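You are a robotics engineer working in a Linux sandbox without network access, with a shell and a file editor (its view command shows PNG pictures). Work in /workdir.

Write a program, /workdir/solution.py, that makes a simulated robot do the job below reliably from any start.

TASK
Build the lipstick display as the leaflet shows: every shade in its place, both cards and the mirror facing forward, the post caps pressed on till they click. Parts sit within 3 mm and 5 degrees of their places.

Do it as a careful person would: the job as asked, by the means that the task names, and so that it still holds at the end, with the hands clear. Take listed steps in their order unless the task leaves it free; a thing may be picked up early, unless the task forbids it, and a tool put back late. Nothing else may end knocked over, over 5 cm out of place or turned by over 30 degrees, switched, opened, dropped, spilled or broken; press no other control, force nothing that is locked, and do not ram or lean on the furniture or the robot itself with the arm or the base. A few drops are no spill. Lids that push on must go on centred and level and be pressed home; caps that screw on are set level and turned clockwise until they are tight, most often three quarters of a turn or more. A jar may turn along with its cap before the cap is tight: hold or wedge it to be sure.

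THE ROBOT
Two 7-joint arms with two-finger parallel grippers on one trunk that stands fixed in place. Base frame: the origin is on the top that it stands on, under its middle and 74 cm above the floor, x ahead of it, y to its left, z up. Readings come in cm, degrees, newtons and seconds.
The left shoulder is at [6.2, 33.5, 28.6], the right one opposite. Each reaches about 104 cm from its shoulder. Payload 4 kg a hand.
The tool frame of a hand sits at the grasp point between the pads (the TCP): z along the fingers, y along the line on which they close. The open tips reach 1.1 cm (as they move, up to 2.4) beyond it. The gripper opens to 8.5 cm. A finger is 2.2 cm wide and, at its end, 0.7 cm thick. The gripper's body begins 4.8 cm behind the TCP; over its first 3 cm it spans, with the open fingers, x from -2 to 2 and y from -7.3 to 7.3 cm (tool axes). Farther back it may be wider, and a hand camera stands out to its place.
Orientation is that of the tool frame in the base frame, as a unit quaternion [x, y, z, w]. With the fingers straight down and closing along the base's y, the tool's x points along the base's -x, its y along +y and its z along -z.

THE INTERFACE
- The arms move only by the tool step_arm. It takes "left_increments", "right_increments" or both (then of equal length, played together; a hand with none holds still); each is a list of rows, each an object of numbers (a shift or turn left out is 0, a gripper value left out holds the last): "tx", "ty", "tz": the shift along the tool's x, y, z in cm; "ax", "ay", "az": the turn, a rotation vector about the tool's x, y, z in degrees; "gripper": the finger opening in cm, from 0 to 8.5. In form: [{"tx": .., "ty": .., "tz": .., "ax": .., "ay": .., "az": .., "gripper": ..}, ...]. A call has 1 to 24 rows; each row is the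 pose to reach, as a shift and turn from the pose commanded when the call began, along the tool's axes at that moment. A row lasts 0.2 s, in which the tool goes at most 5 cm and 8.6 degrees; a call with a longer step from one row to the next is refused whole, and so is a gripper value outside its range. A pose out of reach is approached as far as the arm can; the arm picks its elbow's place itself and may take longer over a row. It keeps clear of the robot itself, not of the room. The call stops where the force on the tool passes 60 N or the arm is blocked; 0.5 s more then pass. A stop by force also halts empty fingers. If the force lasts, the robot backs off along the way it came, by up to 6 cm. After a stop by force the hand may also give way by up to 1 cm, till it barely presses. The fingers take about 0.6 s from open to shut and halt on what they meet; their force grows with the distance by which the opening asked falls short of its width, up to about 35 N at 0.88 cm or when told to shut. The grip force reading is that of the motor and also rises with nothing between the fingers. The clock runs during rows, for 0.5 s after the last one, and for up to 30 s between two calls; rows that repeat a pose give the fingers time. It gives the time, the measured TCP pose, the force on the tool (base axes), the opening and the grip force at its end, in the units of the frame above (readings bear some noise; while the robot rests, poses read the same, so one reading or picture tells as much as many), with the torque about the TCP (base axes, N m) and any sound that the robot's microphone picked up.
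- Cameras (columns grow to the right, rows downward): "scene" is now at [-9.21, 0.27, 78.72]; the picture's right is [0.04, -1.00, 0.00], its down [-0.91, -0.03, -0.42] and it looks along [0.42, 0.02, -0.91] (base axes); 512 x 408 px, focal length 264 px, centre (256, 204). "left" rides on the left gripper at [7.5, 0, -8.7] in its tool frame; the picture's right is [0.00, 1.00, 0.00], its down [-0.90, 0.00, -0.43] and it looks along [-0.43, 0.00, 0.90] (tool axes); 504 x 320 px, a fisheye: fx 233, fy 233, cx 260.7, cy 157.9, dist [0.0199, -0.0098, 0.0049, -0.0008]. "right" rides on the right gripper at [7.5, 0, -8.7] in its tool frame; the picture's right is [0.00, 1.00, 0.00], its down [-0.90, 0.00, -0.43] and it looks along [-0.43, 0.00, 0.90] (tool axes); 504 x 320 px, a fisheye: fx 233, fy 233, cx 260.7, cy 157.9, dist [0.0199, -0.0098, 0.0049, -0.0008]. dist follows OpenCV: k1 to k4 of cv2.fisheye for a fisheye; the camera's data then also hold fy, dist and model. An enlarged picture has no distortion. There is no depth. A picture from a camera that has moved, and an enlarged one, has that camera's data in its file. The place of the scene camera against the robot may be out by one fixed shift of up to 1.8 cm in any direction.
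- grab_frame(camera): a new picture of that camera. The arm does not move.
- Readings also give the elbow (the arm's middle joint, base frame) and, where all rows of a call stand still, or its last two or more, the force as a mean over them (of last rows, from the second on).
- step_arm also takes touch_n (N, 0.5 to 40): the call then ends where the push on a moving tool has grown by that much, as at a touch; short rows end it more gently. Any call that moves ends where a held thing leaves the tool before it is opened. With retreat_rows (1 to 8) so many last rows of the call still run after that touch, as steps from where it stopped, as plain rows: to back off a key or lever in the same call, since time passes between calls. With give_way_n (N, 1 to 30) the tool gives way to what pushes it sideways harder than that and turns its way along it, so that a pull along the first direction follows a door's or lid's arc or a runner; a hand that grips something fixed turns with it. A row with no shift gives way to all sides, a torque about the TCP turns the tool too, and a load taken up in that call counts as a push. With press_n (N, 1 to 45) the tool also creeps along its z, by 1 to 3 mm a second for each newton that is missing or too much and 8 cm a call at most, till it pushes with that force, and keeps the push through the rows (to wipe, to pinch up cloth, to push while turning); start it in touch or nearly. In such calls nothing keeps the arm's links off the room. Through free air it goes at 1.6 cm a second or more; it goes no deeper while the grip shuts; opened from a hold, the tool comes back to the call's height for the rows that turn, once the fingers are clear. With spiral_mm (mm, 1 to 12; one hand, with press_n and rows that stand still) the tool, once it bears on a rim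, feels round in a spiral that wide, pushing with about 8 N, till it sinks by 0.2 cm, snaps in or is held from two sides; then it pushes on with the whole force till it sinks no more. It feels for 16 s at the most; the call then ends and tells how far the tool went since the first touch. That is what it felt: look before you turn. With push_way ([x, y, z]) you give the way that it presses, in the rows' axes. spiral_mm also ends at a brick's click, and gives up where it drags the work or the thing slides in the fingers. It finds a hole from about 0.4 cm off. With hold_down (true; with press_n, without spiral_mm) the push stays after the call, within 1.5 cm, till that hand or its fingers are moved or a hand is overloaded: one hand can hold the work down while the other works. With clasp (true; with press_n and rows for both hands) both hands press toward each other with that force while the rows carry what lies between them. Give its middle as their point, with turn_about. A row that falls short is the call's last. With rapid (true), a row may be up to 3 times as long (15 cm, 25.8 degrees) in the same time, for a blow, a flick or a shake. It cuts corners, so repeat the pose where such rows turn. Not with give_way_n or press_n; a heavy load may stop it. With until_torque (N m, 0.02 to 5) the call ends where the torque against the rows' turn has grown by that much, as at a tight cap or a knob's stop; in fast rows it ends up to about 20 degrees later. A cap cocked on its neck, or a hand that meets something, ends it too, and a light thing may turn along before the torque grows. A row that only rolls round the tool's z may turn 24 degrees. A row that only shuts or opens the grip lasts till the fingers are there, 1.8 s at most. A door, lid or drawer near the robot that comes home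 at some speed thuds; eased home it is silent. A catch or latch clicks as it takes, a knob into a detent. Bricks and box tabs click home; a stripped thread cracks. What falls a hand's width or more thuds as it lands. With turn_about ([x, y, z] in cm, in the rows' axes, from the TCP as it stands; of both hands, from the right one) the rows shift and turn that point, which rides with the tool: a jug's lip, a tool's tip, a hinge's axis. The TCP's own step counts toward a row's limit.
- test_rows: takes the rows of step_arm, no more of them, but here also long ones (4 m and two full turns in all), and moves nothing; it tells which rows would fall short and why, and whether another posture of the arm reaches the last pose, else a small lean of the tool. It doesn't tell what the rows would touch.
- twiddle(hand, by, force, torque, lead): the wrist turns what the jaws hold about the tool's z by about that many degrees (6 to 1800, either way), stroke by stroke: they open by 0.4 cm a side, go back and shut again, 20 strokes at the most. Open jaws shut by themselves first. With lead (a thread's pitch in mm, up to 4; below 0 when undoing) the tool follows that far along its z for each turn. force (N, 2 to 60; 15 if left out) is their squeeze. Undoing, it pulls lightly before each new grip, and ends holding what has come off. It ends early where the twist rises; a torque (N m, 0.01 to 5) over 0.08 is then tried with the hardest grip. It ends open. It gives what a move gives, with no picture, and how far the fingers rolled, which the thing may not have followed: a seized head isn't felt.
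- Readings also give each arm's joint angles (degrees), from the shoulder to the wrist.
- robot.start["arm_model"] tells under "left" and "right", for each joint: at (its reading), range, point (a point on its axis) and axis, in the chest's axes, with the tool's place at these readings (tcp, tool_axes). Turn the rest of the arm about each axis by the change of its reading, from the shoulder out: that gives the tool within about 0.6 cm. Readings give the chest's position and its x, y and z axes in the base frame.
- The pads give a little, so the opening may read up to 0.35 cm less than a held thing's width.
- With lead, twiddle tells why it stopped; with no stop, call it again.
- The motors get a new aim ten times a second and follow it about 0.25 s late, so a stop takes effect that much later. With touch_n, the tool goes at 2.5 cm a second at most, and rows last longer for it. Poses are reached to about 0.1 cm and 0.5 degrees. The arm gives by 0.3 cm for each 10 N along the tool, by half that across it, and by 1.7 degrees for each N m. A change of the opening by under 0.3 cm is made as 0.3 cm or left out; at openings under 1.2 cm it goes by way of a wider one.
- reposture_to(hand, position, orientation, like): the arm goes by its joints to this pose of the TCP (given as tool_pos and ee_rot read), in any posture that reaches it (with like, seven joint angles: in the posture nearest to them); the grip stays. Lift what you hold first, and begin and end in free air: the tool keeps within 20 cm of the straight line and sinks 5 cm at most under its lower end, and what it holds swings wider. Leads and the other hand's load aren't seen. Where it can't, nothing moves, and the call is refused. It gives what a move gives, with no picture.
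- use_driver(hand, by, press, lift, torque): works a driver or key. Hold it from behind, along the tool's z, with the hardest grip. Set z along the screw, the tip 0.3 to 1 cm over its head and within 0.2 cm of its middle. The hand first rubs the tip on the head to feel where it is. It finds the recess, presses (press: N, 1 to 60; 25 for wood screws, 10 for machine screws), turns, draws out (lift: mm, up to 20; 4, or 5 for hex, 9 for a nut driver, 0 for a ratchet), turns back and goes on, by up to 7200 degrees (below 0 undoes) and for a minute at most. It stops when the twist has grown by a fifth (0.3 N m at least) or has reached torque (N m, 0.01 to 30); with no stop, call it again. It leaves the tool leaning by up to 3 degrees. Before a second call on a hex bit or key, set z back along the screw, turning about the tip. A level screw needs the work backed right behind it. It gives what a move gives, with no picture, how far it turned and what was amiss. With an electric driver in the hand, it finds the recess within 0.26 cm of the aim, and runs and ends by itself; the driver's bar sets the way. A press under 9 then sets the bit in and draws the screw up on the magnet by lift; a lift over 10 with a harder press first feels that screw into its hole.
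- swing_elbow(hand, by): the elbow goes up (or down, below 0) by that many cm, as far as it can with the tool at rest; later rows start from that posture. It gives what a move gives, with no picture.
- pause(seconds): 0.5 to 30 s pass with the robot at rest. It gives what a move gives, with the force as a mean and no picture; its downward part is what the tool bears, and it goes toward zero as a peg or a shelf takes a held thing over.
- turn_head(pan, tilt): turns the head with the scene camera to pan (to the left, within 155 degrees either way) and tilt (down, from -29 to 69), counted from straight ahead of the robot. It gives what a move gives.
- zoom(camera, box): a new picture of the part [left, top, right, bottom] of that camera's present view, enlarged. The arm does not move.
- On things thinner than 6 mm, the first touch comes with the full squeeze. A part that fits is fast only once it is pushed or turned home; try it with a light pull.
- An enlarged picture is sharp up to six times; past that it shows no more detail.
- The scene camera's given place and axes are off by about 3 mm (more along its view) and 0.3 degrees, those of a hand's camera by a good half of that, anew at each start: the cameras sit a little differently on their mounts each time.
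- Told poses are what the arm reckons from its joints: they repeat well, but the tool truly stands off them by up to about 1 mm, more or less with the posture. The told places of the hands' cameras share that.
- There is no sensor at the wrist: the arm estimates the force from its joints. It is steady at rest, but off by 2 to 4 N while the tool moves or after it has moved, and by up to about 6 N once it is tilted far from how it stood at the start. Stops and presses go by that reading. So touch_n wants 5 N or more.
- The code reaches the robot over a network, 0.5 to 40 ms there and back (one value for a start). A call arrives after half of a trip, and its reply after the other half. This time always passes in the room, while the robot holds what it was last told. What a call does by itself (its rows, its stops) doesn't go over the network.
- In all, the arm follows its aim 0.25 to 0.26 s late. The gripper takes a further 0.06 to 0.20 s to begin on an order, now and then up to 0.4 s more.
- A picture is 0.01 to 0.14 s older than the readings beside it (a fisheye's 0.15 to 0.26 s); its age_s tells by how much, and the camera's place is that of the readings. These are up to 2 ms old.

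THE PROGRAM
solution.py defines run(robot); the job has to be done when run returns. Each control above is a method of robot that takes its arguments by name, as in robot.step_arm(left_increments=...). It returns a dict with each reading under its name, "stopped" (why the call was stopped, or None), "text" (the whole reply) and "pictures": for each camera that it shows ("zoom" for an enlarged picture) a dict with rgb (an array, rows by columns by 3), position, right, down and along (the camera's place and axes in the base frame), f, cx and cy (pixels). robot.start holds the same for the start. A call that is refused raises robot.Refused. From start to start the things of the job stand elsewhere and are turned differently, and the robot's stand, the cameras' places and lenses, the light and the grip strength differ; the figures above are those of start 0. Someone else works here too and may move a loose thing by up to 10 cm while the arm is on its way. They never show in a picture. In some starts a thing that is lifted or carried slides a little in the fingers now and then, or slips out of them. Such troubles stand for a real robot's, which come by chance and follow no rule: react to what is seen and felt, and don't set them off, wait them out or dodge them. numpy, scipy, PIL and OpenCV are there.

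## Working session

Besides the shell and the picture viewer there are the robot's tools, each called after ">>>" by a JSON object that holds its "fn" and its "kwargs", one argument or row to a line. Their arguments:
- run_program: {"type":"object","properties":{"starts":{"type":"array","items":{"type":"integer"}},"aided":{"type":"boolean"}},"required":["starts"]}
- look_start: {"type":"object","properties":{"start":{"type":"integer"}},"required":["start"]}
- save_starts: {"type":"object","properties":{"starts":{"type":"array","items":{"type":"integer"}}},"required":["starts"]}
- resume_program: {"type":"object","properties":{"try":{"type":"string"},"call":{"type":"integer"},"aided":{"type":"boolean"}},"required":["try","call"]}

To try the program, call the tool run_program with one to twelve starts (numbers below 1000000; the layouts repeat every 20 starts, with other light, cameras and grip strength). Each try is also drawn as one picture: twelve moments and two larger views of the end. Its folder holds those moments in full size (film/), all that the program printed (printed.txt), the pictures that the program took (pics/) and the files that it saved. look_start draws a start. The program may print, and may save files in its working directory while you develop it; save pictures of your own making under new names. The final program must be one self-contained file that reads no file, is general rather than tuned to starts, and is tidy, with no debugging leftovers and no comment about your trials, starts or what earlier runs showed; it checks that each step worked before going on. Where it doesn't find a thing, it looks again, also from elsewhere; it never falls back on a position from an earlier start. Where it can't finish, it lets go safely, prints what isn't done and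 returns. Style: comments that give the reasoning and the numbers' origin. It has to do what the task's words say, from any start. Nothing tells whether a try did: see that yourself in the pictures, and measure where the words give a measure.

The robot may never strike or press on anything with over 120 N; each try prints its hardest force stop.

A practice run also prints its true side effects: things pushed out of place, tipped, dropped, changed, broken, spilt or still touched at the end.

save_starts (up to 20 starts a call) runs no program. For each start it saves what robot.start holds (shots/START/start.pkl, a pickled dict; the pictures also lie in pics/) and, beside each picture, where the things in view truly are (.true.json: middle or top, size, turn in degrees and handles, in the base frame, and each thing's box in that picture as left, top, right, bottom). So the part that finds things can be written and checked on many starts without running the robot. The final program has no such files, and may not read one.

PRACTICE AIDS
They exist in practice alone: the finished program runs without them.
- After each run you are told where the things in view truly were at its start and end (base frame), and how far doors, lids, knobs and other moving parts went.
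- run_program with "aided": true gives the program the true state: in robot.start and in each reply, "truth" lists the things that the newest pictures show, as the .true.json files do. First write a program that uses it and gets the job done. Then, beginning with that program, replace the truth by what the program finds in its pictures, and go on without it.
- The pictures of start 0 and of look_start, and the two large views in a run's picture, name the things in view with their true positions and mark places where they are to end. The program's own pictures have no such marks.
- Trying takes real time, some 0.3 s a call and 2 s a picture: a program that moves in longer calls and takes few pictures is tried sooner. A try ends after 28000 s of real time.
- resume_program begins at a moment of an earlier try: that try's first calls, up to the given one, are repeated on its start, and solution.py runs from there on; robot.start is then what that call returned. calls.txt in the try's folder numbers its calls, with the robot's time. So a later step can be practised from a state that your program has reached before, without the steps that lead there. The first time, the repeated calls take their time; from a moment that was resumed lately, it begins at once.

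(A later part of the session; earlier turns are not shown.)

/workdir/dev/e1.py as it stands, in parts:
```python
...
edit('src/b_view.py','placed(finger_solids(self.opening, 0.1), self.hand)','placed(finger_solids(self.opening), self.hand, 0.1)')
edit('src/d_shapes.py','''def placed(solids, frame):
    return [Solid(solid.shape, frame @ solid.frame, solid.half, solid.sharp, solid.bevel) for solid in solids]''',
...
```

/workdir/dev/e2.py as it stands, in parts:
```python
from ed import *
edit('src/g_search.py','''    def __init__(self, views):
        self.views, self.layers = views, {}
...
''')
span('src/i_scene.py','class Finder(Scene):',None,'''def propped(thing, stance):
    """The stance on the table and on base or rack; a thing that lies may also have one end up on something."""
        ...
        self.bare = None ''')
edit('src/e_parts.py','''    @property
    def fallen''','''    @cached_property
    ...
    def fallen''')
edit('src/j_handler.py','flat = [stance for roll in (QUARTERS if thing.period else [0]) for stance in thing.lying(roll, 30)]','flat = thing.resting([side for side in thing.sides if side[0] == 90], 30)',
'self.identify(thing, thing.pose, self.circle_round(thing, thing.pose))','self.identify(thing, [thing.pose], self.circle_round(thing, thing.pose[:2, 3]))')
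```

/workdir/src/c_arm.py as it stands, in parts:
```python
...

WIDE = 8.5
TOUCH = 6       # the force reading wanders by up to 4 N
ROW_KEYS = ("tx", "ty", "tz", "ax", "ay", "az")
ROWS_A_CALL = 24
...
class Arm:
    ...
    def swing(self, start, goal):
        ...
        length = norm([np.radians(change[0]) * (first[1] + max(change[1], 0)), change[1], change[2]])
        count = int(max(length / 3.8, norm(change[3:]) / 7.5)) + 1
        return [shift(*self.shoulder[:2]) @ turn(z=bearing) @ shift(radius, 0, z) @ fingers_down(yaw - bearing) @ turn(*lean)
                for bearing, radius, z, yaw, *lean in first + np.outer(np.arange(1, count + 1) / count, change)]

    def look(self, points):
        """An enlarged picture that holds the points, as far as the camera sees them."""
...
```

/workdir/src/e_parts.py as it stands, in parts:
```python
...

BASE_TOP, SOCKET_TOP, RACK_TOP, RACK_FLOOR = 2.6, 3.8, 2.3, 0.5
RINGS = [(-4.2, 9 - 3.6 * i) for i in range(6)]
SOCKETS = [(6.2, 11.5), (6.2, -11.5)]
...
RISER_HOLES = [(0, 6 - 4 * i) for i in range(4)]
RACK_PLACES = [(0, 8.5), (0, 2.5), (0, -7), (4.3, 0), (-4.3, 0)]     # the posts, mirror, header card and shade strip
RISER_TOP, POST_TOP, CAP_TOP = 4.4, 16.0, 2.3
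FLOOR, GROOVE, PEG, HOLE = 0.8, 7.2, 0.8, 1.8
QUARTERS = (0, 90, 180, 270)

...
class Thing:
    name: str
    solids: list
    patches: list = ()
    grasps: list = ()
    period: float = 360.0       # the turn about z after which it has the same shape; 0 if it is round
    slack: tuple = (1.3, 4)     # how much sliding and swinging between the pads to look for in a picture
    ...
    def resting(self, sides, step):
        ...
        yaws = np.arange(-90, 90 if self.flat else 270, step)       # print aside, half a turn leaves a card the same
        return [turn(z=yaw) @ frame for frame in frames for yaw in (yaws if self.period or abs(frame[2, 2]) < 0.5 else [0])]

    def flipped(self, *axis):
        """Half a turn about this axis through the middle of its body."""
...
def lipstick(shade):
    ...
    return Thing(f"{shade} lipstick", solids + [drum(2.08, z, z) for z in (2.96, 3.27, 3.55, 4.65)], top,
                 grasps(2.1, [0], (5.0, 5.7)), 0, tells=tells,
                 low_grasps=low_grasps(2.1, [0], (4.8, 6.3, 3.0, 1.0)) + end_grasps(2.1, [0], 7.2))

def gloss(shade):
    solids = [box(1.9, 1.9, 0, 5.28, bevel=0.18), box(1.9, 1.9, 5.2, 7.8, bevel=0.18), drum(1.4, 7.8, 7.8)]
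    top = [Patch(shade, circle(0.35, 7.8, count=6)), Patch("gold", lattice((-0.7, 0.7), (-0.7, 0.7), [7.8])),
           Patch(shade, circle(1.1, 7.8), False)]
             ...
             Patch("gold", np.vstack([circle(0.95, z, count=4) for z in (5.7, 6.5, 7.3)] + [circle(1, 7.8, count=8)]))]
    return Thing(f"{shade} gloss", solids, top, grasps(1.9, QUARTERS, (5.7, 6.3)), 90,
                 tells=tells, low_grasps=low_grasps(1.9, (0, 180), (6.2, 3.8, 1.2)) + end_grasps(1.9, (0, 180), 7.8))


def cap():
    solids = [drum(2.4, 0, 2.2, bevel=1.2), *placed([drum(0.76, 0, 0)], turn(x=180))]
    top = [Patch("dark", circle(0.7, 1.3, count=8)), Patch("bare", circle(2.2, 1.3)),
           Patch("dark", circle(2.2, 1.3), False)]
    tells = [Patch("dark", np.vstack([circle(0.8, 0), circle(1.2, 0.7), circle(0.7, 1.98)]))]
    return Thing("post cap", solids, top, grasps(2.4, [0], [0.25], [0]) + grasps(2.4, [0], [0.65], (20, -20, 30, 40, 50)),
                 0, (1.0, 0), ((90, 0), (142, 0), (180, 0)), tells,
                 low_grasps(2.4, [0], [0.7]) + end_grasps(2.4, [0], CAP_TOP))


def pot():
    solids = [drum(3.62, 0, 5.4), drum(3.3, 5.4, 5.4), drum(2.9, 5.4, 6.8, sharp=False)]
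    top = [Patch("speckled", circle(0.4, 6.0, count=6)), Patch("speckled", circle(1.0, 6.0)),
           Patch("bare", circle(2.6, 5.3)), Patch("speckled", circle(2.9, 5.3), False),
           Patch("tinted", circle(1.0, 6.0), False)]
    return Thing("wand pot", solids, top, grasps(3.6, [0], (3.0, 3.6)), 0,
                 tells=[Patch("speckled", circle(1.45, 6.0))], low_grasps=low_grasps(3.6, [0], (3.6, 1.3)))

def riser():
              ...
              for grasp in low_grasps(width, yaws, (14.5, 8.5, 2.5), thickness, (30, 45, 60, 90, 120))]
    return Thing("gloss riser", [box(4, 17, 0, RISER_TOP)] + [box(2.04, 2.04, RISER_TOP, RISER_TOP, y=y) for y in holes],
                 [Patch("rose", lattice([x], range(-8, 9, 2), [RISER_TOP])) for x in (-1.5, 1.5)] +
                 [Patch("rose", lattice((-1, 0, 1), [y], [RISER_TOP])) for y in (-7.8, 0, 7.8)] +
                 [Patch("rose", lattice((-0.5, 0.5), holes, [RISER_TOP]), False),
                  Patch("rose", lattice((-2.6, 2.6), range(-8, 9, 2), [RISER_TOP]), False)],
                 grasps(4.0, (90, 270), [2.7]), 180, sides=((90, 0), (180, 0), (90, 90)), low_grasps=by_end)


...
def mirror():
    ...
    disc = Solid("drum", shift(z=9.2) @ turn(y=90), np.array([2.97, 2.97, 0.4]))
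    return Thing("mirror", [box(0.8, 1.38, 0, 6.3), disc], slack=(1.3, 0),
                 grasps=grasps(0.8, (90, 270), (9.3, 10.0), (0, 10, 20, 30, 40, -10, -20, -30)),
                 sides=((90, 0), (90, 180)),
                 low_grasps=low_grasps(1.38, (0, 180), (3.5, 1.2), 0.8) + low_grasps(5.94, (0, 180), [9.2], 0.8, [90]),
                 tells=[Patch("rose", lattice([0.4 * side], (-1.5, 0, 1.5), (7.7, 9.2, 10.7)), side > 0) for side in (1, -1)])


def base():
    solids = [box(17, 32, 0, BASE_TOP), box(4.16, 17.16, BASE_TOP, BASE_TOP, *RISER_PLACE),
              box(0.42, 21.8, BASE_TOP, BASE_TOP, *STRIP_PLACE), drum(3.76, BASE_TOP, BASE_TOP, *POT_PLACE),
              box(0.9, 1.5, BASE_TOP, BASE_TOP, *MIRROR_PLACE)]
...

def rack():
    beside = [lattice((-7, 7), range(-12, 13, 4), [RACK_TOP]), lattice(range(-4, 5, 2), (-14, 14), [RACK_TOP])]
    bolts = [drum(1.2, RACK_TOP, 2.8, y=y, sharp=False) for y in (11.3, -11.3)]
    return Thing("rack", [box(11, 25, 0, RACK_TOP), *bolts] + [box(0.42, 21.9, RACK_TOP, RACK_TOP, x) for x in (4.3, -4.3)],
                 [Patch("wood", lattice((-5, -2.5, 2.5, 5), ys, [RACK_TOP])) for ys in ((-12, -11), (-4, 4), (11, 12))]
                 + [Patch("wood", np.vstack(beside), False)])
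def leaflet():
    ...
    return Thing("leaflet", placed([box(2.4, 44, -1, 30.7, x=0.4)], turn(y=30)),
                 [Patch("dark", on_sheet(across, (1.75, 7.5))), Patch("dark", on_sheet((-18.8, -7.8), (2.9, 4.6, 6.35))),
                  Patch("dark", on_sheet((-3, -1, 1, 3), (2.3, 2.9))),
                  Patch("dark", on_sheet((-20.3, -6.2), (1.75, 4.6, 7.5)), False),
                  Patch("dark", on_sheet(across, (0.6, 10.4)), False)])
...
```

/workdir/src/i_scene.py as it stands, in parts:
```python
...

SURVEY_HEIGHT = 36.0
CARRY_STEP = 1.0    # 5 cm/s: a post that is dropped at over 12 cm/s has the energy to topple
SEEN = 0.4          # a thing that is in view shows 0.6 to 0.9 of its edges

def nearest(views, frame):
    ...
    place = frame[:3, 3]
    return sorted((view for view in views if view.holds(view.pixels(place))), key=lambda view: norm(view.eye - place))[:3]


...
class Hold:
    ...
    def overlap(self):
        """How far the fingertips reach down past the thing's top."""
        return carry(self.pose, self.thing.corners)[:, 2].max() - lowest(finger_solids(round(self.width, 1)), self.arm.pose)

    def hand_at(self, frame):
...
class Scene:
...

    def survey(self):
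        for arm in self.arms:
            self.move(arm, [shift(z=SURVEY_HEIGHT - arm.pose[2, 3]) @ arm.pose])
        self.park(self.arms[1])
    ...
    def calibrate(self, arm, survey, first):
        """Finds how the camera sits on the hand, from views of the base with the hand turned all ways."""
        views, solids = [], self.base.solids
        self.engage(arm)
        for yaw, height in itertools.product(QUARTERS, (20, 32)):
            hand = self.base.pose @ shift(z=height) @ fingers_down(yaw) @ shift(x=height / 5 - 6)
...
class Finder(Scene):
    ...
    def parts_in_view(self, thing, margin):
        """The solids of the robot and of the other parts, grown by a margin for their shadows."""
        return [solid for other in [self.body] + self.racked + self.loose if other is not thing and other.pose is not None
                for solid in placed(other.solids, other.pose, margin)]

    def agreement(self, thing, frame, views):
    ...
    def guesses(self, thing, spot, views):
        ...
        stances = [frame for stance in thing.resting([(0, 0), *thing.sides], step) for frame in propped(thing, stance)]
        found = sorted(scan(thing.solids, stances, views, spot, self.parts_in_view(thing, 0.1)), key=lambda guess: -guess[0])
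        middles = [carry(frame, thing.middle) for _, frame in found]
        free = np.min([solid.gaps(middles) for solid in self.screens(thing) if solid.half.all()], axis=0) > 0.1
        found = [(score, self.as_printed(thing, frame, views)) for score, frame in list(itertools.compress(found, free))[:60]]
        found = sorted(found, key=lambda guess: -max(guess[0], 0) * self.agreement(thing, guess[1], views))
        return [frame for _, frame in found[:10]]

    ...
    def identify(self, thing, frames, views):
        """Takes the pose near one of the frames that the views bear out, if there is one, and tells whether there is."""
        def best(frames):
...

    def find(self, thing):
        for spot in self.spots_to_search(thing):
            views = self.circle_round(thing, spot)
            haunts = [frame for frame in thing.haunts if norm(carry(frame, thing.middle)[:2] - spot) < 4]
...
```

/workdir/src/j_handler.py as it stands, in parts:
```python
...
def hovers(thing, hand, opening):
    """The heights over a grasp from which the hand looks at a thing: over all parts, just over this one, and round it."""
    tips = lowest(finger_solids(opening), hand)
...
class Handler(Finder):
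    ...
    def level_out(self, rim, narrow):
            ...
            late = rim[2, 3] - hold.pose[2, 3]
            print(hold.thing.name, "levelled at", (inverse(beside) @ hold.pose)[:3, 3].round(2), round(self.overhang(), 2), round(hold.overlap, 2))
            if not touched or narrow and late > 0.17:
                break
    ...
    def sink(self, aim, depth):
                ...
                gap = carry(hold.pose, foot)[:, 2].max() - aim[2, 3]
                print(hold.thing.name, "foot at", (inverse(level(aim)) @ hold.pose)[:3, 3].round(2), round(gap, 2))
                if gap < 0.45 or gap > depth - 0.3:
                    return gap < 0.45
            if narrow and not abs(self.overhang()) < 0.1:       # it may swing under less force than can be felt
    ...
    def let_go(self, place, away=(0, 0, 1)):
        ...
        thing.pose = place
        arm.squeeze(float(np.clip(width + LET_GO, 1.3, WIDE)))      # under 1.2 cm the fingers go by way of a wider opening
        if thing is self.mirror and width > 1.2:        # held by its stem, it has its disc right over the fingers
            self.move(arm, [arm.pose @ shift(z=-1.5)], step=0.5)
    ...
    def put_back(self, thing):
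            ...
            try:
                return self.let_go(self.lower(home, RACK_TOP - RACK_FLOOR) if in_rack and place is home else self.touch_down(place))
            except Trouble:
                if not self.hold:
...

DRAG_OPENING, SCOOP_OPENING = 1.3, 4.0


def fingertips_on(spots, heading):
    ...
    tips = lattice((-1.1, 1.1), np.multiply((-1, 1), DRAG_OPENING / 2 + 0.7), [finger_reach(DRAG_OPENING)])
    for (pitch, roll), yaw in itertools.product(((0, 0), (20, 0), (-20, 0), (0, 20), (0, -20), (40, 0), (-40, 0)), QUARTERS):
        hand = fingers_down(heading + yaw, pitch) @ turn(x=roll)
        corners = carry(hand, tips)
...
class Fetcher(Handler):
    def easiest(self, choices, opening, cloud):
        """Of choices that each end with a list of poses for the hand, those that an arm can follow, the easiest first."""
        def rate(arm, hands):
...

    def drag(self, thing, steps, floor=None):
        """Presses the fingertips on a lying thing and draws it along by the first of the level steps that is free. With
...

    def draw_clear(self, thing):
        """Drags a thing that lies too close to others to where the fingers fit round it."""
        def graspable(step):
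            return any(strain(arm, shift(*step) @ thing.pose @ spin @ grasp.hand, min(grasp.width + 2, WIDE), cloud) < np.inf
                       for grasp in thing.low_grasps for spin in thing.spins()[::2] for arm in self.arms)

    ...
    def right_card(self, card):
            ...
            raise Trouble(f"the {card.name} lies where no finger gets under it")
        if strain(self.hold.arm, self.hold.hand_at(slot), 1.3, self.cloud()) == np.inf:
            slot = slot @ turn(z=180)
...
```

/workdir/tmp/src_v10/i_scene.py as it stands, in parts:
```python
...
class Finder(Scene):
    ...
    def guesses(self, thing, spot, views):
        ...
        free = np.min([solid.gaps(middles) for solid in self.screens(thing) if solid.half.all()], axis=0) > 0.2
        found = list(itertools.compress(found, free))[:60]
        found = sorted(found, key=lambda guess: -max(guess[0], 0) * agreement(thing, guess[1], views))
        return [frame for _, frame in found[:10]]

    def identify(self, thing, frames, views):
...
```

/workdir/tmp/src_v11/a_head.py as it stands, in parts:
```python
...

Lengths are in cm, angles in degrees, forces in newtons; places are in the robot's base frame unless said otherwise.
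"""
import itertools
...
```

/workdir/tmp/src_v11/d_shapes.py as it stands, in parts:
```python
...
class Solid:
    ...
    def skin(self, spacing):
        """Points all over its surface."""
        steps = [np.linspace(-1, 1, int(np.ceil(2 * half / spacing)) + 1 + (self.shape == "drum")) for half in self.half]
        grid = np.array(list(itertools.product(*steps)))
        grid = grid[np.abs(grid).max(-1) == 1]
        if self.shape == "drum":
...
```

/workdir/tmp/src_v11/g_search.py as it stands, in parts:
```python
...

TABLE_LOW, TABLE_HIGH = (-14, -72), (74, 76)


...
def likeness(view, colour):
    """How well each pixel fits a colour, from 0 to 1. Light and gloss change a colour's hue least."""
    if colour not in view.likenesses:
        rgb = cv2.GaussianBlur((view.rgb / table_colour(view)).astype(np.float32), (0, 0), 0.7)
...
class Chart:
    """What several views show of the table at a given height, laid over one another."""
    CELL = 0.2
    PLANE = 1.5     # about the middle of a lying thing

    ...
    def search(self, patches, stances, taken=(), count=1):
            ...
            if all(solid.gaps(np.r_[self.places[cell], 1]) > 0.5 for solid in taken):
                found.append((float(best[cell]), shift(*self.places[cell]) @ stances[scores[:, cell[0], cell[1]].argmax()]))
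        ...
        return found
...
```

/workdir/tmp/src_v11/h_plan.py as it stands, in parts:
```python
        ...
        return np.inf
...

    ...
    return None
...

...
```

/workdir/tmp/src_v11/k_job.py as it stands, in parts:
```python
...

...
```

```bash
cd /workdir/dev; cp -r ../src ../tmp/src_v12; cat > e_tmp.py <<'E'
from ed import *
edit('src/a_head.py', '''Lengths are in cm, angles in degrees, forces in newtons; places are in the robot's base frame unless said otherwise.
''', '''The hand cameras survey the table and find each part by its colours and edges. One arm at a time then takes a part,
looks how it sits in the fingers and where its hole is, and lowers it by touch. A part that has been moved or has
slipped out is searched for and, if it has fallen over, stood up again.

Lengths are in cm, angles in degrees, forces in newtons; places are in the robot's base frame unless said otherwise.
''')
edit('src/c_arm.py',
'''        return [shift(*self.shoulder[:2]) @ turn(z=bearing) @ shift(radius, 0, z) @ fingers_down(yaw - bearing) @ turn(*lean)
                for bearing, radius, z, yaw, *lean in first + np.outer(np.arange(1, count + 1) / count, change)]
''','''        return [shift(*self.shoulder[:2]) @ turn(z=bearing) @ shift(radius, 0, z) @ fingers_down(yaw - bearing)
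                @ turn(*lean)
                for bearing, radius, z, yaw, *lean in first + np.outer(np.arange(1, count + 1) / count, change)]
''',
'''        count = int(max(length / 3.8, norm(change[3:]) / 7.5)) + 1
''','''        count = int(max(length / 3.8, norm(change[3:]) / 7.5)) + 1      # each step is just short of a full row
''',
'''WIDE = 8.5
TOUCH = 6       # the force reading wanders by up to 4 N
''','''WIDE = 8.5      # the gripper's widest opening
TOUCH = 6       # the force reading wanders by up to 4 N
''')
edit('src/d_shapes.py',
'''        steps = [np.linspace(-1, 1, int(np.ceil(2 * half / spacing)) + 1 + (self.shape == "drum")) for half in self.half]
        grid = np.array(list(itertools.product(*steps)))
''','''        counts = np.ceil(2 * self.half / spacing).astype(int) + 1 + (self.shape == "drum")
        grid = lattice(*(np.linspace(-1, 1, count) for count in counts))
''')
edit('src/e_parts.py',
'''        return [turn(z=yaw) @ frame for frame in frames for yaw in (yaws if self.period or abs(frame[2, 2]) < 0.5 else [0])]
''','''        return [turn(z=yaw) @ frame
                for frame in frames for yaw in (yaws if self.period or abs(frame[2, 2]) < 0.5 else [0])]
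''',
'''    return Thing("post cap", solids, top, grasps(2.4, [0], [0.25], [0]) + grasps(2.4, [0], [0.65], (20, -20, 30, 40, 50)),
                 0, (1.0, 0), ((90, 0), (142, 0), (180, 0)), tells,
                 low_grasps(2.4, [0], [0.7]) + end_grasps(2.4, [0], CAP_TOP))
''','''    standing = grasps(2.4, [0], [0.25], [0]) + grasps(2.4, [0], [0.65], (20, -20, 30, 40, 50))
    return Thing("post cap", solids, top, standing, period=0, slack=(1.0, 0), sides=((90, 0), (142, 0), (180, 0)),
                 tells=tells, low_grasps=low_grasps(2.4, [0], [0.7]) + end_grasps(2.4, [0], CAP_TOP))
''',
'''def cap():
''','''def cap():
    """A dome over a short drum; only the drum gives the pads a hold."""
''',
'''    return Thing("gloss riser", [box(4, 17, 0, RISER_TOP)] + [box(2.04, 2.04, RISER_TOP, RISER_TOP, y=y) for y in holes],
                 [Patch("rose", lattice([x], range(-8, 9, 2), [RISER_TOP])) for x in (-1.5, 1.5)] +
                 [Patch("rose", lattice((-1, 0, 1), [y], [RISER_TOP])) for y in (-7.8, 0, 7.8)] +
                 [Patch("rose", lattice((-0.5, 0.5), holes, [RISER_TOP]), False),
                  Patch("rose", lattice((-2.6, 2.6), range(-8, 9, 2), [RISER_TOP]), False)],
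                 grasps(4.0, (90, 270), [2.7]), 180, sides=((90, 0), (180, 0), (90, 90)), low_grasps=by_end)
''','''    solids = [box(4, 17, 0, RISER_TOP)] + [box(2.04, 2.04, RISER_TOP, RISER_TOP, y=y) for y in holes]
    top = [*(Patch("rose", lattice([x], range(-8, 9, 2), [RISER_TOP])) for x in (-1.5, 1.5)),
           *(Patch("rose", lattice((-1, 0, 1), [y], [RISER_TOP])) for y in (-7.8, 0, 7.8)),
           Patch("rose", lattice((-0.5, 0.5), holes, [RISER_TOP]), False),
           Patch("rose", lattice((-2.6, 2.6), range(-8, 9, 2), [RISER_TOP]), False)]
    return Thing("gloss riser", solids, top, grasps(4.0, (90, 270), [2.7]), period=180,
                 sides=((90, 0), (180, 0), (90, 90)), low_grasps=by_end)
''',
'''    return Thing("mirror", [box(0.8, 1.38, 0, 6.3), disc], slack=(1.3, 0),
                 grasps=grasps(0.8, (90, 270), (9.3, 10.0), (0, 10, 20, 30, 40, -10, -20, -30)),
                 sides=((90, 0), (90, 180)),
                 low_grasps=low_grasps(1.38, (0, 180), (3.5, 1.2), 0.8) + low_grasps(5.94, (0, 180), [9.2], 0.8, [90]),
                 tells=[Patch("rose", lattice([0.4 * side], (-1.5, 0, 1.5), (7.7, 9.2, 10.7)), side > 0) for side in (1, -1)])
''','''    tells = [Patch("rose", lattice([x], (-1.5, 0, 1.5), (7.7, 9.2, 10.7)), x > 0) for x in (0.4, -0.4)]
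    return Thing("mirror", [box(0.8, 1.38, 0, 6.3), disc], slack=(1.3, 0), sides=((90, 0), (90, 180)), tells=tells,
                 grasps=grasps(0.8, (90, 270), (9.3, 10.0), (0, 10, 20, 30, 40, -10, -20, -30)),
                 low_grasps=low_grasps(1.38, (0, 180), (3.5, 1.2), 0.8) + low_grasps(5.94, (0, 180), [9.2], 0.8, [90]))
''',
'''    return Thing("rack", [box(11, 25, 0, RACK_TOP), *bolts] + [box(0.42, 21.9, RACK_TOP, RACK_TOP, x) for x in (4.3, -4.3)],
''','''    slots = [box(0.42, 21.9, RACK_TOP, RACK_TOP, x) for x in (4.3, -4.3)]
    return Thing("rack", [box(11, 25, 0, RACK_TOP), *bolts, *slots],
''',
'''                 [Patch("dark", on_sheet(across, (1.75, 7.5))), Patch("dark", on_sheet((-18.8, -7.8), (2.9, 4.6, 6.35))),
''','''                 [Patch("dark", on_sheet(across, (1.75, 7.5))),
                  Patch("dark", on_sheet((-18.8, -7.8), (2.9, 4.6, 6.35))),
''',
'''grasps(2.1, [0], (5.0, 5.7)), 0, tells''', '''grasps(2.1, [0], (5.0, 5.7)), period=0, tells''',
'''(5.7, 6.3)), 90,
''', '''(5.7, 6.3)), period=90,
''',
'''(3.0, 3.6)), 0,
''', '''(3.0, 3.6)), period=0,
''',
'''def gloss(shade):
''','''def gloss(shade):
    """A square bottle with a gold lid that has a dot of the shade on top."""
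''',
'''def pot():
''','''def pot():
    """The wands fill its mouth; from above their tips look speckled."""
''',
'''def base():
''','''def base():
    """Black, with the rims of its holes as outlines. The row of six tinted rings marks it."""
''',
'''def rack():
''','''def rack():
    """The wooden block in which posts, cards and mirror stand at first."""
''',
'''BASE_TOP, SOCKET_TOP, RACK_TOP, RACK_FLOOR = 2.6, 3.8, 2.3, 0.5
RINGS =''','''# Heights over the table, or over a part's own foot.
BASE_TOP, SOCKET_TOP, FLOOR, RACK_TOP, RACK_FLOOR = 2.6, 3.8, 0.8, 2.3, 0.5
RISER_TOP, POST_TOP, CAP_TOP = 4.4, 16.0, 2.3
# The depths of a post's groove, of its peg in the cap and of the riser's holes.
GROOVE, PEG, HOLE = 7.2, 0.8, 1.8
# The middles of the holes in base, riser and rack.
RINGS =''',
'''     # the posts, mirror, header card and shade strip
RISER_TOP, POST_TOP, CAP_TOP = 4.4, 16.0, 2.3
FLOOR, GROOVE, PEG, HOLE = 0.8, 7.2, 0.8, 1.8
''','''     # the posts, mirror, header card and shade strip
''',
'''    solids: list
    patches: list = ()
    grasps: list = ()
''','''    solids: list
    patches: list = ()          # the colours by which it is found while it stands
    grasps: list = ()           # the grasps for when it stands
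''')
edit('src/g_search.py',
'''            misfit = ((tint @ hue - strength) / (0.02 + 0.15 * strength)) ** 2 + (np.log(light / model.max()) / 0.2) ** 2 \\
                + (tint @ (hue[1], -hue[0]) / (0.07 if colour in ("gold", "wood") else 0.03)) ** 2
''','''            misfit = (((tint @ hue - strength) / (0.02 + 0.15 * strength)) ** 2
                      + (np.log(light / model.max()) / 0.2) ** 2
                      + (tint @ (hue[1], -hue[0]) / (0.07 if colour in ("gold", "wood") else 0.03)) ** 2)
''',
'''    """How well each pixel fits a colour, from 0 to 1. Light and gloss change a colour's hue least."""
''','''    """How well each pixel fits a colour, from 0 to 1. Each misfit is divided by how much light and gloss make it vary;
    they change a colour's hue least."""
''',
'''                found.append((float(best[cell]), shift(*self.places[cell]) @ stances[scores[:, cell[0], cell[1]].argmax()]))
''','''                stance = stances[scores[:, cell[0], cell[1]].argmax()]
                found.append((float(best[cell]), shift(*self.places[cell]) @ stance))
''',
'''            rows, columns = np.clip(np.rint((starts - chart.low) / Chart.CELL).astype(int) - reach, 0, windows.shape[1] - 1).T
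''','''            corners = np.rint((starts - chart.low) / Chart.CELL).astype(int) - reach
            rows, columns = np.clip(corners, 0, windows.shape[1] - 1).T
''',
'''TABLE_LOW, TABLE_HIGH = (-14, -72), (74, 76)
''','''TABLE_LOW, TABLE_HIGH = (-14, -72), (74, 76)        # the corners of what is searched: as far as the hands can work
''',
'''    CELL = 0.2
''','''    CELL = 0.2      # finer than the smallest mark, the 0.3 cm ring round a lipstick's hole
''')
edit('src/h_plan.py',
'''        if any(high[2, 3] > low[2, 3] + GROOVE + 0.5 and not free(high, 0.1) for low, high in ((start, first), (goal, last))):
''','''        if any(high[2, 3] > low[2, 3] + GROOVE + 0.5 and not free(high, 0.1)
               for low, high in ((start, first), (goal, last))):
''',
'''            if all(arm.wrist_turn(hand) is not None and lowest(solids, hand) > OVER_PARTS and free(hand) for hand in way):
''','''            if all(passable(arm, hand, solids, cloud, room) for hand in way):
''',
'''def arch(arm,''','''def passable(arm, hand, solids, cloud, room):
    return lowest(solids, hand) > OVER_PARTS and arm.wrist_turn(hand) is not None \\
        and clearance(solids, hand, cloud, room + 0.1) > room


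def arch(arm,''',
'''    def free(hand):
        return lowest(solids, hand) > OVER_PARTS and arm.wrist_turn(hand) is not None \\
            and clearance(solids, hand, cloud, ROOMY[0] + 0.1) > ROOMY[0]

    lows = np.array([next(low for low in itertools.count(hand[2, 3], -1) if not free(shift(z=low - 1 - hand[2, 3]) @ hand))
                     for hand in way])
''','''    def sag(hand):
        return next(i for i in itertools.count() if not passable(arm, shift(z=-i - 1) @ hand, solids, cloud, ROOMY[0]))

    lows = np.array([hand[2, 3] - sag(hand) for hand in way])
''',
'''    """How awkward a pose is for an arm, by its posture and the room around the hand; infinite if over the limit."""
''','''    """How awkward a pose is for an arm; infinite if over the limit. A long reach, an elbow or wrist near its end,
    little room to rise, a blocked line of sight and a narrow gap round the hand each add about 1."""
''',
'''        if wrist_turn is None or abs(wrist_turn) > 165:
''','''        if wrist_turn is None or abs(wrist_turn) > 165:     # the last joint ends at 175 degrees
''')
edit('src/i_scene.py',
'''    return sorted((view for view in views if view.holds(view.pixels(place))), key=lambda view: norm(view.eye - place))[:3]
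''','''    showing = [view for view in views if view.holds(view.pixels(place))]
    return sorted(showing, key=lambda view: norm(view.eye - place))[:3]
''',
'''        return carry(self.pose, self.thing.corners)[:, 2].max() - lowest(finger_solids(round(self.width, 1)), self.arm.pose)
''','''        tips = lowest(finger_solids(round(self.width, 1)), self.arm.pose)
        return carry(self.pose, self.thing.corners)[:, 2].max() - tips
''',
'''        views, solids = [], self.base.solids
        self.engage(arm)
''','''        views, solids, cloud = [], self.base.solids, self.cloud()
        self.engage(arm)
''',
'''            if strain(arm, hand, WIDE, self.cloud()) < 4 and clearance(hand_solids(WIDE), hand, self.cloud(), 2.5) > 2.2 \\
                    and self.can_go(arm, [hand], hand_solids(WIDE), self.cloud(), ROOMY + TIGHT):
''','''            if strain(arm, hand, WIDE, cloud) < 4 and clearance(hand_solids(WIDE), hand, cloud, 2.5) > 2.2 \\
                    and self.can_go(arm, [hand], hand_solids(WIDE), cloud, ROOMY + TIGHT):
''',
'''        return [solid for other in [self.body] + self.racked + self.loose if other is not thing and other.pose is not None
                for solid in placed(other.solids, other.pose, margin)]
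''','''        return [solid for other in (self.body, *self.racked, *self.loose)
                if other is not thing and other.pose is not None for solid in placed(other.solids, other.pose, margin)]
''',
'''        found = sorted(scan(thing.solids, stances, views, spot, self.parts_in_view(thing, 0.1)), key=lambda guess: -guess[0])
''','''        found = scan(thing.solids, stances, views, spot, self.parts_in_view(thing, 0.1))
        found.sort(key=lambda guess: -guess[0])
''',
'''        found = [(score, self.as_printed(thing, frame, views)) for score, frame in list(itertools.compress(found, free))[:60]]
        found = sorted(found, key=lambda guess: -max(guess[0], 0) * self.agreement(thing, guess[1], views))
''','''        found = list(itertools.compress(found, free))[:60]
        found = [(score, self.as_printed(thing, frame, views)) for score, frame in found]
        found.sort(key=lambda guess: -max(guess[0], 0) * self.agreement(thing, guess[1], views))
''',
'''"""Takes the pose near one of the frames that the views bear out, if there is one, and tells whether there is."""''',
'''"""Takes the pose near one of the frames that the views bear out; tells whether there is one."""''',
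'''SURVEY_HEIGHT = 36.0
''','''SURVEY_HEIGHT = 36.0    # the fingers pass 7 cm over the leaflet, the tallest thing on the table
''',
'''CARRY_STEP = 1.0    # 5 cm/s''', '''CARRY_STEP = 1.0        # 5 cm/s''',
'''SEEN = 0.4          # a thing''', '''SEEN = 0.4              # a thing''',
'''    def survey(self):
''','''    def survey(self):
        """Finds base, rack and leaflet, checks the cameras on the base, and then finds the loose parts."""
''',
'''    def find(self, thing):
''','''    def find(self, thing):
        """Looks closely at one spot after the other, till the lost thing is seen at one."""
''')
edit('src/j_handler.py',
'''"""The heights over a grasp from which the hand looks at a thing: over all parts, just over this one, and round it."""''',
'''"""The heights over a grasp at which the hand looks at a thing: over all parts, just over this one, round it."""''',
'''            print(hold.thing.name, "levelled at", (inverse(beside) @ hold.pose)[:3, 3].round(2), round(self.overhang(), 2), round(hold.overlap, 2))
''','',
'''                print(hold.thing.name, "foot at", (inverse(level(aim)) @ hold.pose)[:3, 3].round(2), round(gap, 2))
                if gap < 0.45 or gap > depth - 0.3:
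''','''                if gap < 0.45 or gap > depth - 0.3:     # on the floor or on the rim; in between, it merely rubs
''',
'''        arm.squeeze(float(np.clip(width + LET_GO, 1.3, WIDE)))      # under 1.2 cm the fingers go by way of a wider opening
''','''        arm.squeeze(float(np.clip(width + LET_GO, NARROW, WIDE)))
''',
'''            return all(cv2.pointPolygonTest(self.table, (x, y), True) > 2 for x, y, _ in carry(frame, thing.corners)) \\
                and self.bare[tuple(cells.T)].mean() > 0.6 and clearance(thing.solids, shift(z=1) @ frame, cloud, 3.1) > 3
''','''            return all(cv2.pointPolygonTest(self.table, (x, y), True) > 2 for x, y, _ in carry(frame, thing.corners)) \\
                and self.bare[tuple(cells.T)].mean() > 0.6 \\
                and clearance(thing.solids, shift(z=1) @ frame, cloud, 3.1) > 3     # room for the open fingers
''',
'''                return self.let_go(self.lower(home, RACK_TOP - RACK_FLOOR) if in_rack and place is home else self.touch_down(place))
''','''                if in_rack and place is home:
                    return self.let_go(self.lower(home, RACK_TOP - RACK_FLOOR))
                return self.let_go(self.touch_down(place))
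''',
'''DRAG_OPENING, SCOOP_OPENING = 1.3, 4.0
''','''SCOOP_OPENING = 4.0     # the upper finger passes 1 cm over a card while the lower one goes under its edge
''',
'''    for (pitch, roll), yaw in itertools.product(((0, 0), (20, 0), (-20, 0), (0, 20), (0, -20), (40, 0), (-40, 0)), QUARTERS):
''','''    leans = (0, 0), (20, 0), (-20, 0), (0, 20), (0, -20), (40, 0), (-40, 0)
    for (pitch, roll), yaw in itertools.product(leans, QUARTERS):
''',
'''"""Of choices that each end with a list of poses for the hand, those that an arm can follow, the easiest first."""''',
'''"""Of choices that end with a list of poses for the hand, those that an arm can follow, the easiest first."""''',
'DRAG_OPENING', 'NARROW',
'''self.hold.hand_at(slot), 1.3,''', '''self.hold.hand_at(slot), NARROW,''')
span('src/j_handler.py', '    def drag(self', '    def draw_clear', '''    def drags(self, thing, step, floor, cloud):
        """The ways to draw a lying thing by a level step, each as the hand's poses at its start, end and middle. With
        a floor, the fingertips press only where that bears the thing."""
        skin, axes = carry(thing.pose, thing.skin), np.argsort(-thing.size)
        above = cloud[cloud[:, 2] > (RACK_TOP if floor else skin[:, 2].min()) + 0.3]
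        gaps = [clearance(thing.solids, shift(*part[:2], 0.2) @ thing.pose, above) for part in np.linspace(0, step, 7)]
        if min(gaps) <= min(gaps[0], 0.1) - 0.1:        # it would run into something
            return []
        shares = lattice((0, 0.2, -0.2), (0, 0.25, -0.25, 0.42, -0.42) if floor else [0], [0])[:, np.argsort(axes)]
        spots = carry(thing.pose, thing.middle + shares * thing.size)
        spots = [np.r_[near[:, :2].mean(0), near[:, 2].max()]
                 for near in (skin[norm((skin - spot)[:, :2]) < 0.5] for spot in spots) if len(near)]
        spots = [spot for spot in spots if not floor or floor.gaps(np.r_[(spot + step)[:2], 1]) < -0.5]
        return [[[shift(*share * step) @ hand for share in (0, 1, 0.5)]]
                for hand in fingertips_on(spots, bearing_of(thing.pose[:3, axes[0]]))]

    def drag(self, thing, steps, floor=None):
        """Presses the fingertips on a lying thing and draws it along by the first of the level steps that is free.
        Returns only if no hand can do so."""
        cloud = self.cloud(thing)
        for step in steps:
            for arm, (hand, *_) in self.easiest(self.drags(thing, step, floor, cloud), NARROW, cloud):
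                if self.can_go(arm, [shift(z=3) @ hand], hand_solids(NARROW), cloud, ROOMY + TIGHT):
                    self.travel(arm, shift(z=3) @ hand, NARROW)
                    self.look_again(arm, thing, 0.3, 2)
                    self.move(arm, [shift(z=1) @ hand])
                    if arm.touch(shift(z=-1) @ hand):
                        arm.press(TOUCH, step)
                    self.move(arm, [shift(z=3) @ arm.pose], step=0.5)
                    raise Lost(f"the {thing.name} lay out of the fingers' reach and has been drawn aside",
                               shift(*step) @ thing.pose, thing.pose)

''')
edit('src/j_handler.py',
'''            return any(strain(arm, shift(*step) @ thing.pose @ spin @ grasp.hand, min(grasp.width + 2, WIDE), cloud) < np.inf
''','''            there = shift(*step) @ thing.pose
            return any(strain(arm, there @ spin @ grasp.hand, min(grasp.width + 2, WIDE), cloud) < np.inf
''')
edit('src/c_arm.py', '''TOUCH = 6 ''', '''NARROW = 1.3    # to an opening under 1.2 cm the fingers go by way of a wider one
TOUCH = 6 ''')
edit('src/k_job.py',
'''        yield {gloss: partial(self.into_riser, hole=hole) for gloss, hole in zip(self.glosses, RISER_HOLES)}, [self.riser]
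''','''        yield {gloss: partial(self.into_riser, hole=hole)
               for gloss, hole in zip(self.glosses, RISER_HOLES)}, [self.riser]
''',
'''ROUNDS = 8          # how often a part is tried
''','''ROUNDS = 8          # how often a part is tried; getting at a fallen one may take five rounds
''',
'''def stands_at(frame, place):
''','''def stands_at(frame, place):
    """The task allows 0.3 cm and 5 degrees."""
''',
'''        for force in (15, 25, 35, 45):
''','''        for force in (15, 25, 35, 45):      # push fits take up to 45 N
''')
E
python3 e_tmp.py; cd ..; awk 'length>120 {print FILENAME":"FNR": "$0}' src/*.py; python3 - <<'E'
import pickle
s=pickle.load(open('/workdir/shots/0/start.pkl','rb')); print(s['arm_model']['left']['range'])
E
```

```text
[[-175.0, 175.0], [-126.0, 126.0], [-175.0, 175.0], [2.0, 145.0], [-175.0, 175.0], [-117.0, 117.0], [-175.0, 175.0]]
```

```bash
cd /workdir/dev; cat > e_tmp.py <<'E'
from ed import *
edit('src/i_scene.py','the fingers pass 7 cm over','the fingers pass 8 cm over')
edit('src/j_handler.py','the upper finger passes 1 cm over a card while the lower one goes under its edge','just enough for the upper finger to clear a card while the lower one goes under its edge')
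E
python3 e_tmp.py; cat st.py | head -30; cat > t11.py <<'E'
from dry import *
for name,P in (('gloss',shift(48,5,0.95)@turn(z=30)@turn(y=90)),('header',None)):
    b=setup(6); G['print']=print
    t=b.glosses[0] if name=='gloss' else b.header
    t.pose=P if P is not None else b.rack.pose@shift(-2,0,2.45)@turn(y=90)
    if P is None: b.mirror.pose=None; [setattr(p,'pose',None) for p in b.posts]
    try: b.draw_clear(t) if P is not None else b.right_card(t)
    except Trouble as e: print(name,e,[h[:3,3].round(1) for h in getattr(e,'haunts',())])
    else: print(name,'returned',t.pose[:3,3].round(1))
E
python3 t11.py; ./all.sh 0
```

```text
# a dry builder in a saved state
from dry import *
def state(run, call):
    b = Dry(FakeRobot(0)); [fake(a) for a in b.arms]; b.line = ''; b.takes = 0
    s = pickle.load(open(f'{ROOT}/runs/{run}/state{call}.pkl', 'rb')); v = pickle.load(open(f'{ROOT}/runs/{run}/views.pkl', 'rb'))
    for t, p in zip(b.things, s['poses']): t.pose = p
    b.done = {b.things[i] for i in s['done']}; b.bare, b.table = v['bare'], v['table']
    for a in b.arms: a.follow([shift(z=36 - a.pose[2, 3]) @ a.pose]); b.working = None; b.park(a)
    return b
gloss the pink gloss lay out of the fingers' reach and has been drawn aside [array([51.,  5.,  1.]), array([48.,  5.,  1.])]
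header the header card lay out of the fingers' reach and has been drawn aside [array([38.1, 31.6,  2.4]), array([35. , 31.6,  2.4])]
4 0 [Trouble: the left arm finds no free way.][takes 21] 78
6 0 [takes 20] 8
9 0 [takes 20] 16
13 0 [takes 20] 8
19 0 [takes 20] 7
15 clean
```

```bash
cd /workdir; cat src/*.py > solution.py; python3 -m py_compile solution.py && wc -l solution.py; cp -r src tmp/src_v13; grep -n "open(\|pickle\|truth" solution.py
```

```text
2145 solution.py
```

>>> {"fn": "run_program", "kwargs": {
  "starts": [52,53,54,55]
}}

```text
start 52: the program ran to its end; ended at 1434 s after 1206 calls; force stops 0; side effects: none; picture: runs/060_start52/film.png
truly, at the start (base frame, cm): grooved post middle [42.0, 35.0, 8.9], turned -90.0 degrees; grooved post middle [42.0, 29.0, 8.9], turned -90.0 degrees; header card middle [46.3, 26.5, 4.0], turned -90.0 degrees; shade strip middle [37.7, 26.5, 2.4], turned -90.0 degrees; round mirror middle [42.0, 19.5, 6.6], turned -90.0 degrees; gloss riser middle [25.7, 31.3, 2.2], turned -94.0 degrees; wand pot middle [61.4, 13.7, 3.4], turned -131.0 degrees; red tester lipstick middle [21.0, -1.9, 3.6], turned -73.0 degrees; orange tester lipstick middle [25.4, -44.2, 3.6], turned -150.0 degrees; pink tester lipstick middle [46.7, -21.4, 3.6], turned -43.0 degrees; purple tester lipstick middle [8.2, -6.1, 3.6], turned -49.0 degrees; beige tester lipstick middle [19.3, -27.7, 3.6], turned 4.0 degrees; brown tester lipstick middle [32.6, -37.3, 3.6], turned 99.0 degrees; pink tester gloss middle [36.5, -43.0, 3.9], turned -127.0 degrees; orange tester gloss middle [45.9, -39.9, 3.9], turned -123.0 degrees; red tester gloss middle [42.2, -27.9, 3.9], turned -85.0 degrees
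truly, at the end (base frame, cm): grooved post middle [39.2, 5.5, 9.2], turned -90.0 degrees; grooved post middle [39.2, -17.5, 9.2], turned 90.0 degrees; header card middle [39.2, -6.0, 13.1], turned -90.0 degrees; shade strip middle [25.7, -6.0, 2.7], turned -90.0 degrees; round mirror middle [33.0, -18.8, 6.9], turned -90.0 degrees; gloss riser middle [34.0, -6.1, 3.0], turned -90.0 degrees; wand pot middle [33.0, 6.7, 4.2], turned 178.0 degrees; red tester lipstick middle [28.8, 3.0, 4.4], turned -73.0 degrees; orange tester lipstick middle [28.9, -0.6, 4.4], turned 45.0 degrees; pink tester lipstick middle [28.8, -4.3, 4.4], turned -13.0 degrees; purple tester lipstick middle [28.7, -7.9, 4.4], turned 100.0 degrees; beige tester lipstick middle [28.9, -11.4, 4.4], turned 109.0 degrees; brown tester lipstick middle [28.9, -14.9, 4.4], turned -126.0 degrees; pink tester gloss middle [33.9, -0.1, 7.3], turned -90.0 degrees; orange tester gloss middle [34.0, -4.1, 7.3], turned -90.0 degrees; red tester gloss middle [34.0, -8.1, 7.3], turned -90.0 degrees
Trouble: the gloss riser has slipped out of the fingers.
The display is built.

start 53: the program ran to its end; ended at 1432 s after 1223 calls; force stops 0; side effects: none; picture: runs/060_start53/film.png
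truly, at the start (base frame, cm): grooved post middle [32.0, 50.0, 8.9], turned -90.0 degrees; grooved post middle [32.0, 44.0, 8.9], turned -90.0 degrees; header card middle [36.3, 41.5, 4.0], turned -90.0 degrees; shade strip middle [27.7, 41.5, 2.4], turned -90.0 degrees; round mirror middle [32.0, 34.5, 6.6], turned -90.0 degrees; gloss riser middle [-3.8, 46.6, 2.2], turned 79.0 degrees; wand pot middle [45.2, 23.7, 3.4], turned -159.0 degrees; red tester lipstick middle [14.1, -21.0, 3.6], turned -144.0 degrees; orange tester lipstick middle [19.4, -28.8, 3.6], turned 151.0 degrees; pink tester lipstick middle [21.9, -21.5, 3.6], turned -61.0 degrees; beige tester lipstick middle [9.0, -14.8, 3.6], turned -1.0 degrees; brown tester lipstick middle [15.5, -14.9, 3.6], turned -112.0 degrees; pink tester gloss middle [26.6, -18.5, 3.9], turned -124.0 degrees; orange tester gloss middle [30.7, -36.9, 3.9], turned -64.0 degrees; red tester gloss middle [27.6, -14.1, 3.9], turned -95.0 degrees; purple tester gloss middle [31.8, -18.5, 3.9], turned -100.0 degrees
truly, at the end (base frame, cm): grooved post middle [29.2, 20.5, 9.2], turned -90.0 degrees; grooved post middle [29.2, -2.5, 9.2], turned 90.0 degrees; header card middle [29.1, 9.0, 13.1], turned -90.0 degrees; shade strip middle [15.7, 9.0, 2.7], turned -90.0 degrees; round mirror middle [23.0, -3.8, 6.9], turned -90.0 degrees; gloss riser middle [24.0, 9.0, 3.0], turned -90.0 degrees; wand pot middle [23.0, 21.8, 4.2], turned 142.0 degrees; red tester lipstick middle [18.9, 18.0, 4.4], turned 171.0 degrees; pink tester lipstick middle [18.8, 10.7, 4.4], turned -106.0 degrees; beige tester lipstick middle [18.8, 3.6, 4.4], turned 28.0 degrees; brown tester lipstick middle [18.8, 0.1, 4.4], turned -68.0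 degrees; pink tester gloss middle [24.0, 15.0, 7.3], turned -90.0 degrees; orange tester gloss middle [24.0, 11.0, 7.3], turned -90.0 degrees; red tester gloss middle [24.0, 7.0, 7.3], turned -90.0 degrees; purple tester gloss middle [24.0, 3.0, 7.3], turned -90.0 degrees; post cap middle [29.2, -2.5, 17.9], turned -122.0 degrees
The display is built.

start 54: the program ran to its end; ended at 1386 s after 1159 calls; force stops 0; side effects: none; picture: runs/060_start54/film.png
truly, at the start (base frame, cm): grooved post middle [42.0, 30.0, 8.9], turned -90.0 degrees; grooved post middle [42.0, 24.0, 8.9], turned -90.0 degrees; header card middle [46.3, 21.5, 4.0], turned -90.0 degrees; shade strip middle [37.7, 21.5, 2.4], turned -90.0 degrees; round mirror middle [42.0, 14.5, 6.6], turned -90.0 degrees; gloss riser middle [56.7, 20.2, 2.2], turned 32.0 degrees; wand pot middle [26.8, 15.4, 3.4], turned 92.0 degrees; red tester lipstick middle [16.6, -33.4, 3.6], turned -148.0 degrees; orange tester lipstick middle [33.4, -40.1, 3.6], turned -107.0 degrees; pink tester lipstick middle [31.2, -32.6, 3.6], turned -167.0 degrees; purple tester lipstick middle [13.2, -43.5, 3.6], turned 25.0 degrees; beige tester lipstick middle [18.4, -51.7, 3.6], turned -156.0 degrees; brown tester lipstick middle [23.3, -51.2, 3.6], turned 2.0 degrees; pink tester gloss middle [35.0, -46.1, 3.9], turned -91.0 degrees; orange tester gloss middle [30.9, -46.6, 3.9], turned -60.0 degrees; red tester gloss middle [35.8, -30.1, 3.9], turned -73.0 degrees
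truly, at the end (base frame, cm): grooved post middle [39.2, 0.5, 9.2], turned -90.0 degrees; grooved post middle [39.2, -22.5, 9.2], turned 90.0 degrees; header card middle [39.2, -11.0, 13.1], turned -90.0 degrees; shade strip middle [25.7, -11.0, 2.7], turned -90.0 degrees; round mirror middle [33.0, -23.8, 6.9], turned -90.0 degrees; gloss riser middle [34.0, -11.0, 3.0], turned -90.0 degrees; wand pot middle [33.0, 1.7, 4.2], turned 137.0 degrees; red tester lipstick middle [28.8, -1.9, 4.4], turned -103.0 degrees; orange tester lipstick middle [28.7, -5.7, 4.4], turned 43.0 degrees; pink tester lipstick middle [28.8, -9.3, 4.4], turned -32.0 degrees; purple tester lipstick middle [28.8, -12.7, 4.4], turned -155.0 degrees; beige tester lipstick middle [28.8, -16.5, 4.4], turned -6.0 degrees; brown tester lipstick middle [28.8, -20.1, 4.4], turned -13.0 degrees; pink tester gloss middle [34.0, -5.1, 7.3], turned -90.0 degrees; orange tester gloss middle [34.0, -9.0, 7.3], turned -90.0 degrees; red tester gloss middle [34.0, -13.0, 7.3], turned -90.0 degrees
The display is built.

start 55: the program ran to its end; ended at 1519 s after 1210 calls; force stops 0; side effects: none; picture: runs/060_start55/film.png
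truly, at the start (base frame, cm): grooved post middle [32.0, 40.0, 8.9], turned -90.0 degrees; grooved post middle [32.0, 34.0, 8.9], turned -90.0 degrees; header card middle [36.3, 31.5, 4.0], turned -90.0 degrees; shade strip middle [27.7, 31.5, 2.4], turned -90.0 degrees; round mirror middle [32.0, 24.5, 6.6], turned -90.0 degrees; gloss riser middle [45.0, 0.1, 2.2], turned -20.0 degrees; wand pot middle [44.3, 27.2, 3.4], turned 93.0 degrees; red tester lipstick middle [13.1, -29.5, 3.6], turned -103.0 degrees; orange tester lipstick middle [26.0, -22.0, 3.6], turned -79.0 degrees; pink tester lipstick middle [18.7, -25.8, 3.6], turned -148.0 degrees; purple tester lipstick middle [-0.9, -38.4, 3.6], turned 115.0 degrees; beige tester lipstick middle [18.9, -38.2, 3.6], turned -106.0 degrees; brown tester lipstick middle [24.9, -48.5, 3.6], turned 2.0 degrees; pink tester gloss middle [25.4, -36.8, 3.9], turned -59.0 degrees; orange tester gloss middle [29.9, -43.9, 3.9], turned -84.0 degrees; red tester gloss middle [34.7, -13.3, 3.9], turned -82.0 degrees
truly, at the end (base frame, cm): grooved post middle [29.2, 10.5, 9.2], turned -90.0 degrees; grooved post middle [29.2, -12.5, 9.2], turned 90.0 degrees; header card middle [29.2, -1.1, 13.1], turned -90.0 degrees; shade strip middle [15.7, -1.0, 2.7], turned -90.0 degrees; round mirror middle [23.0, -13.8, 6.9], turned -90.0 degrees; gloss riser middle [23.9, -1.1, 3.0], turned -90.0 degrees; wand pot middle [23.0, 11.7, 4.2], turned -27.0 degrees; orange tester lipstick middle [18.8, 4.3, 4.4], turned -50.0 degrees; pink tester lipstick middle [18.8, 0.8, 4.4], turned -58.0 degrees; beige tester lipstick middle [18.8, -6.4, 4.4], turned 29.0 degrees; brown tester lipstick middle [18.8, -9.9, 4.4], turned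 167.0 degrees; pink tester gloss middle [24.0, 4.9, 7.3], turned -89.0 degrees; orange tester gloss middle [24.0, 0.9, 7.3], turned -90.0 degrees; red tester gloss middle [24.0, -3.0, 7.3], turned -90.0 degrees; purple tester gloss middle [23.9, -7.1, 7.3], turned -90.0 degrees; post cap middle [29.2, -12.5, 17.9], turned -126.0 degrees
The display is built.
```

```bash
cd /workdir; rm -f tmp/a.png; ls runs/060_start52/film | tr '\n' ' '; cat > dev/ends.py <<'E'
# the widest late picture of each run
import sys,glob,re,json
from PIL import Image, ImageDraw
runs=sorted(d for a in sys.argv[1:] for d in glob.glob(f'/workdir/runs/{a}*'))
o=Image.new('RGB',(500*min(len(runs),4),1000*((len(runs)+3)//4)),'white')
for k,d in enumerate(runs):
    p=sorted(glob.glob(d+'/pics/*_zoom.png'),key=lambda p:int(re.findall(r'(\d+)_zoom',p)[0]))[-1]
    i=Image.open(p).resize((500,500)); ImageDraw.Draw(i).text((5,5),d[-11:],fill='yellow'); o.paste(i,(500*(k%4),1000*(k//4)))
    f=Image.open(sorted(glob.glob(d+'/film/*'))[-1]); print(sorted(glob.glob(d+'/film/*'))[-1],f.size); f.thumbnail((500,500)); o.paste(f,(500*(k%4),1000*(k//4)+500))
o.save('/workdir/tmp/a.png')
E
python3 dev/ends.py 060
```

```text
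00_0s.png 01_54s.png 02_94s.png 03_152s.png 04_243s.png 05_339s.png 06_523s.png 07_686s.png 08_845s.png 09_1041s.png 10_1220s.png 11_1434s.png /workdir/runs/060_start52/film/11_1434s.png (640, 400)
/workdir/runs/060_start53/film/11_1432s.png (640, 400)
/workdir/runs/060_start54/film/11_1386s.png (640, 400)
/workdir/runs/060_start55/film/11_1519s.png (640, 400)
```

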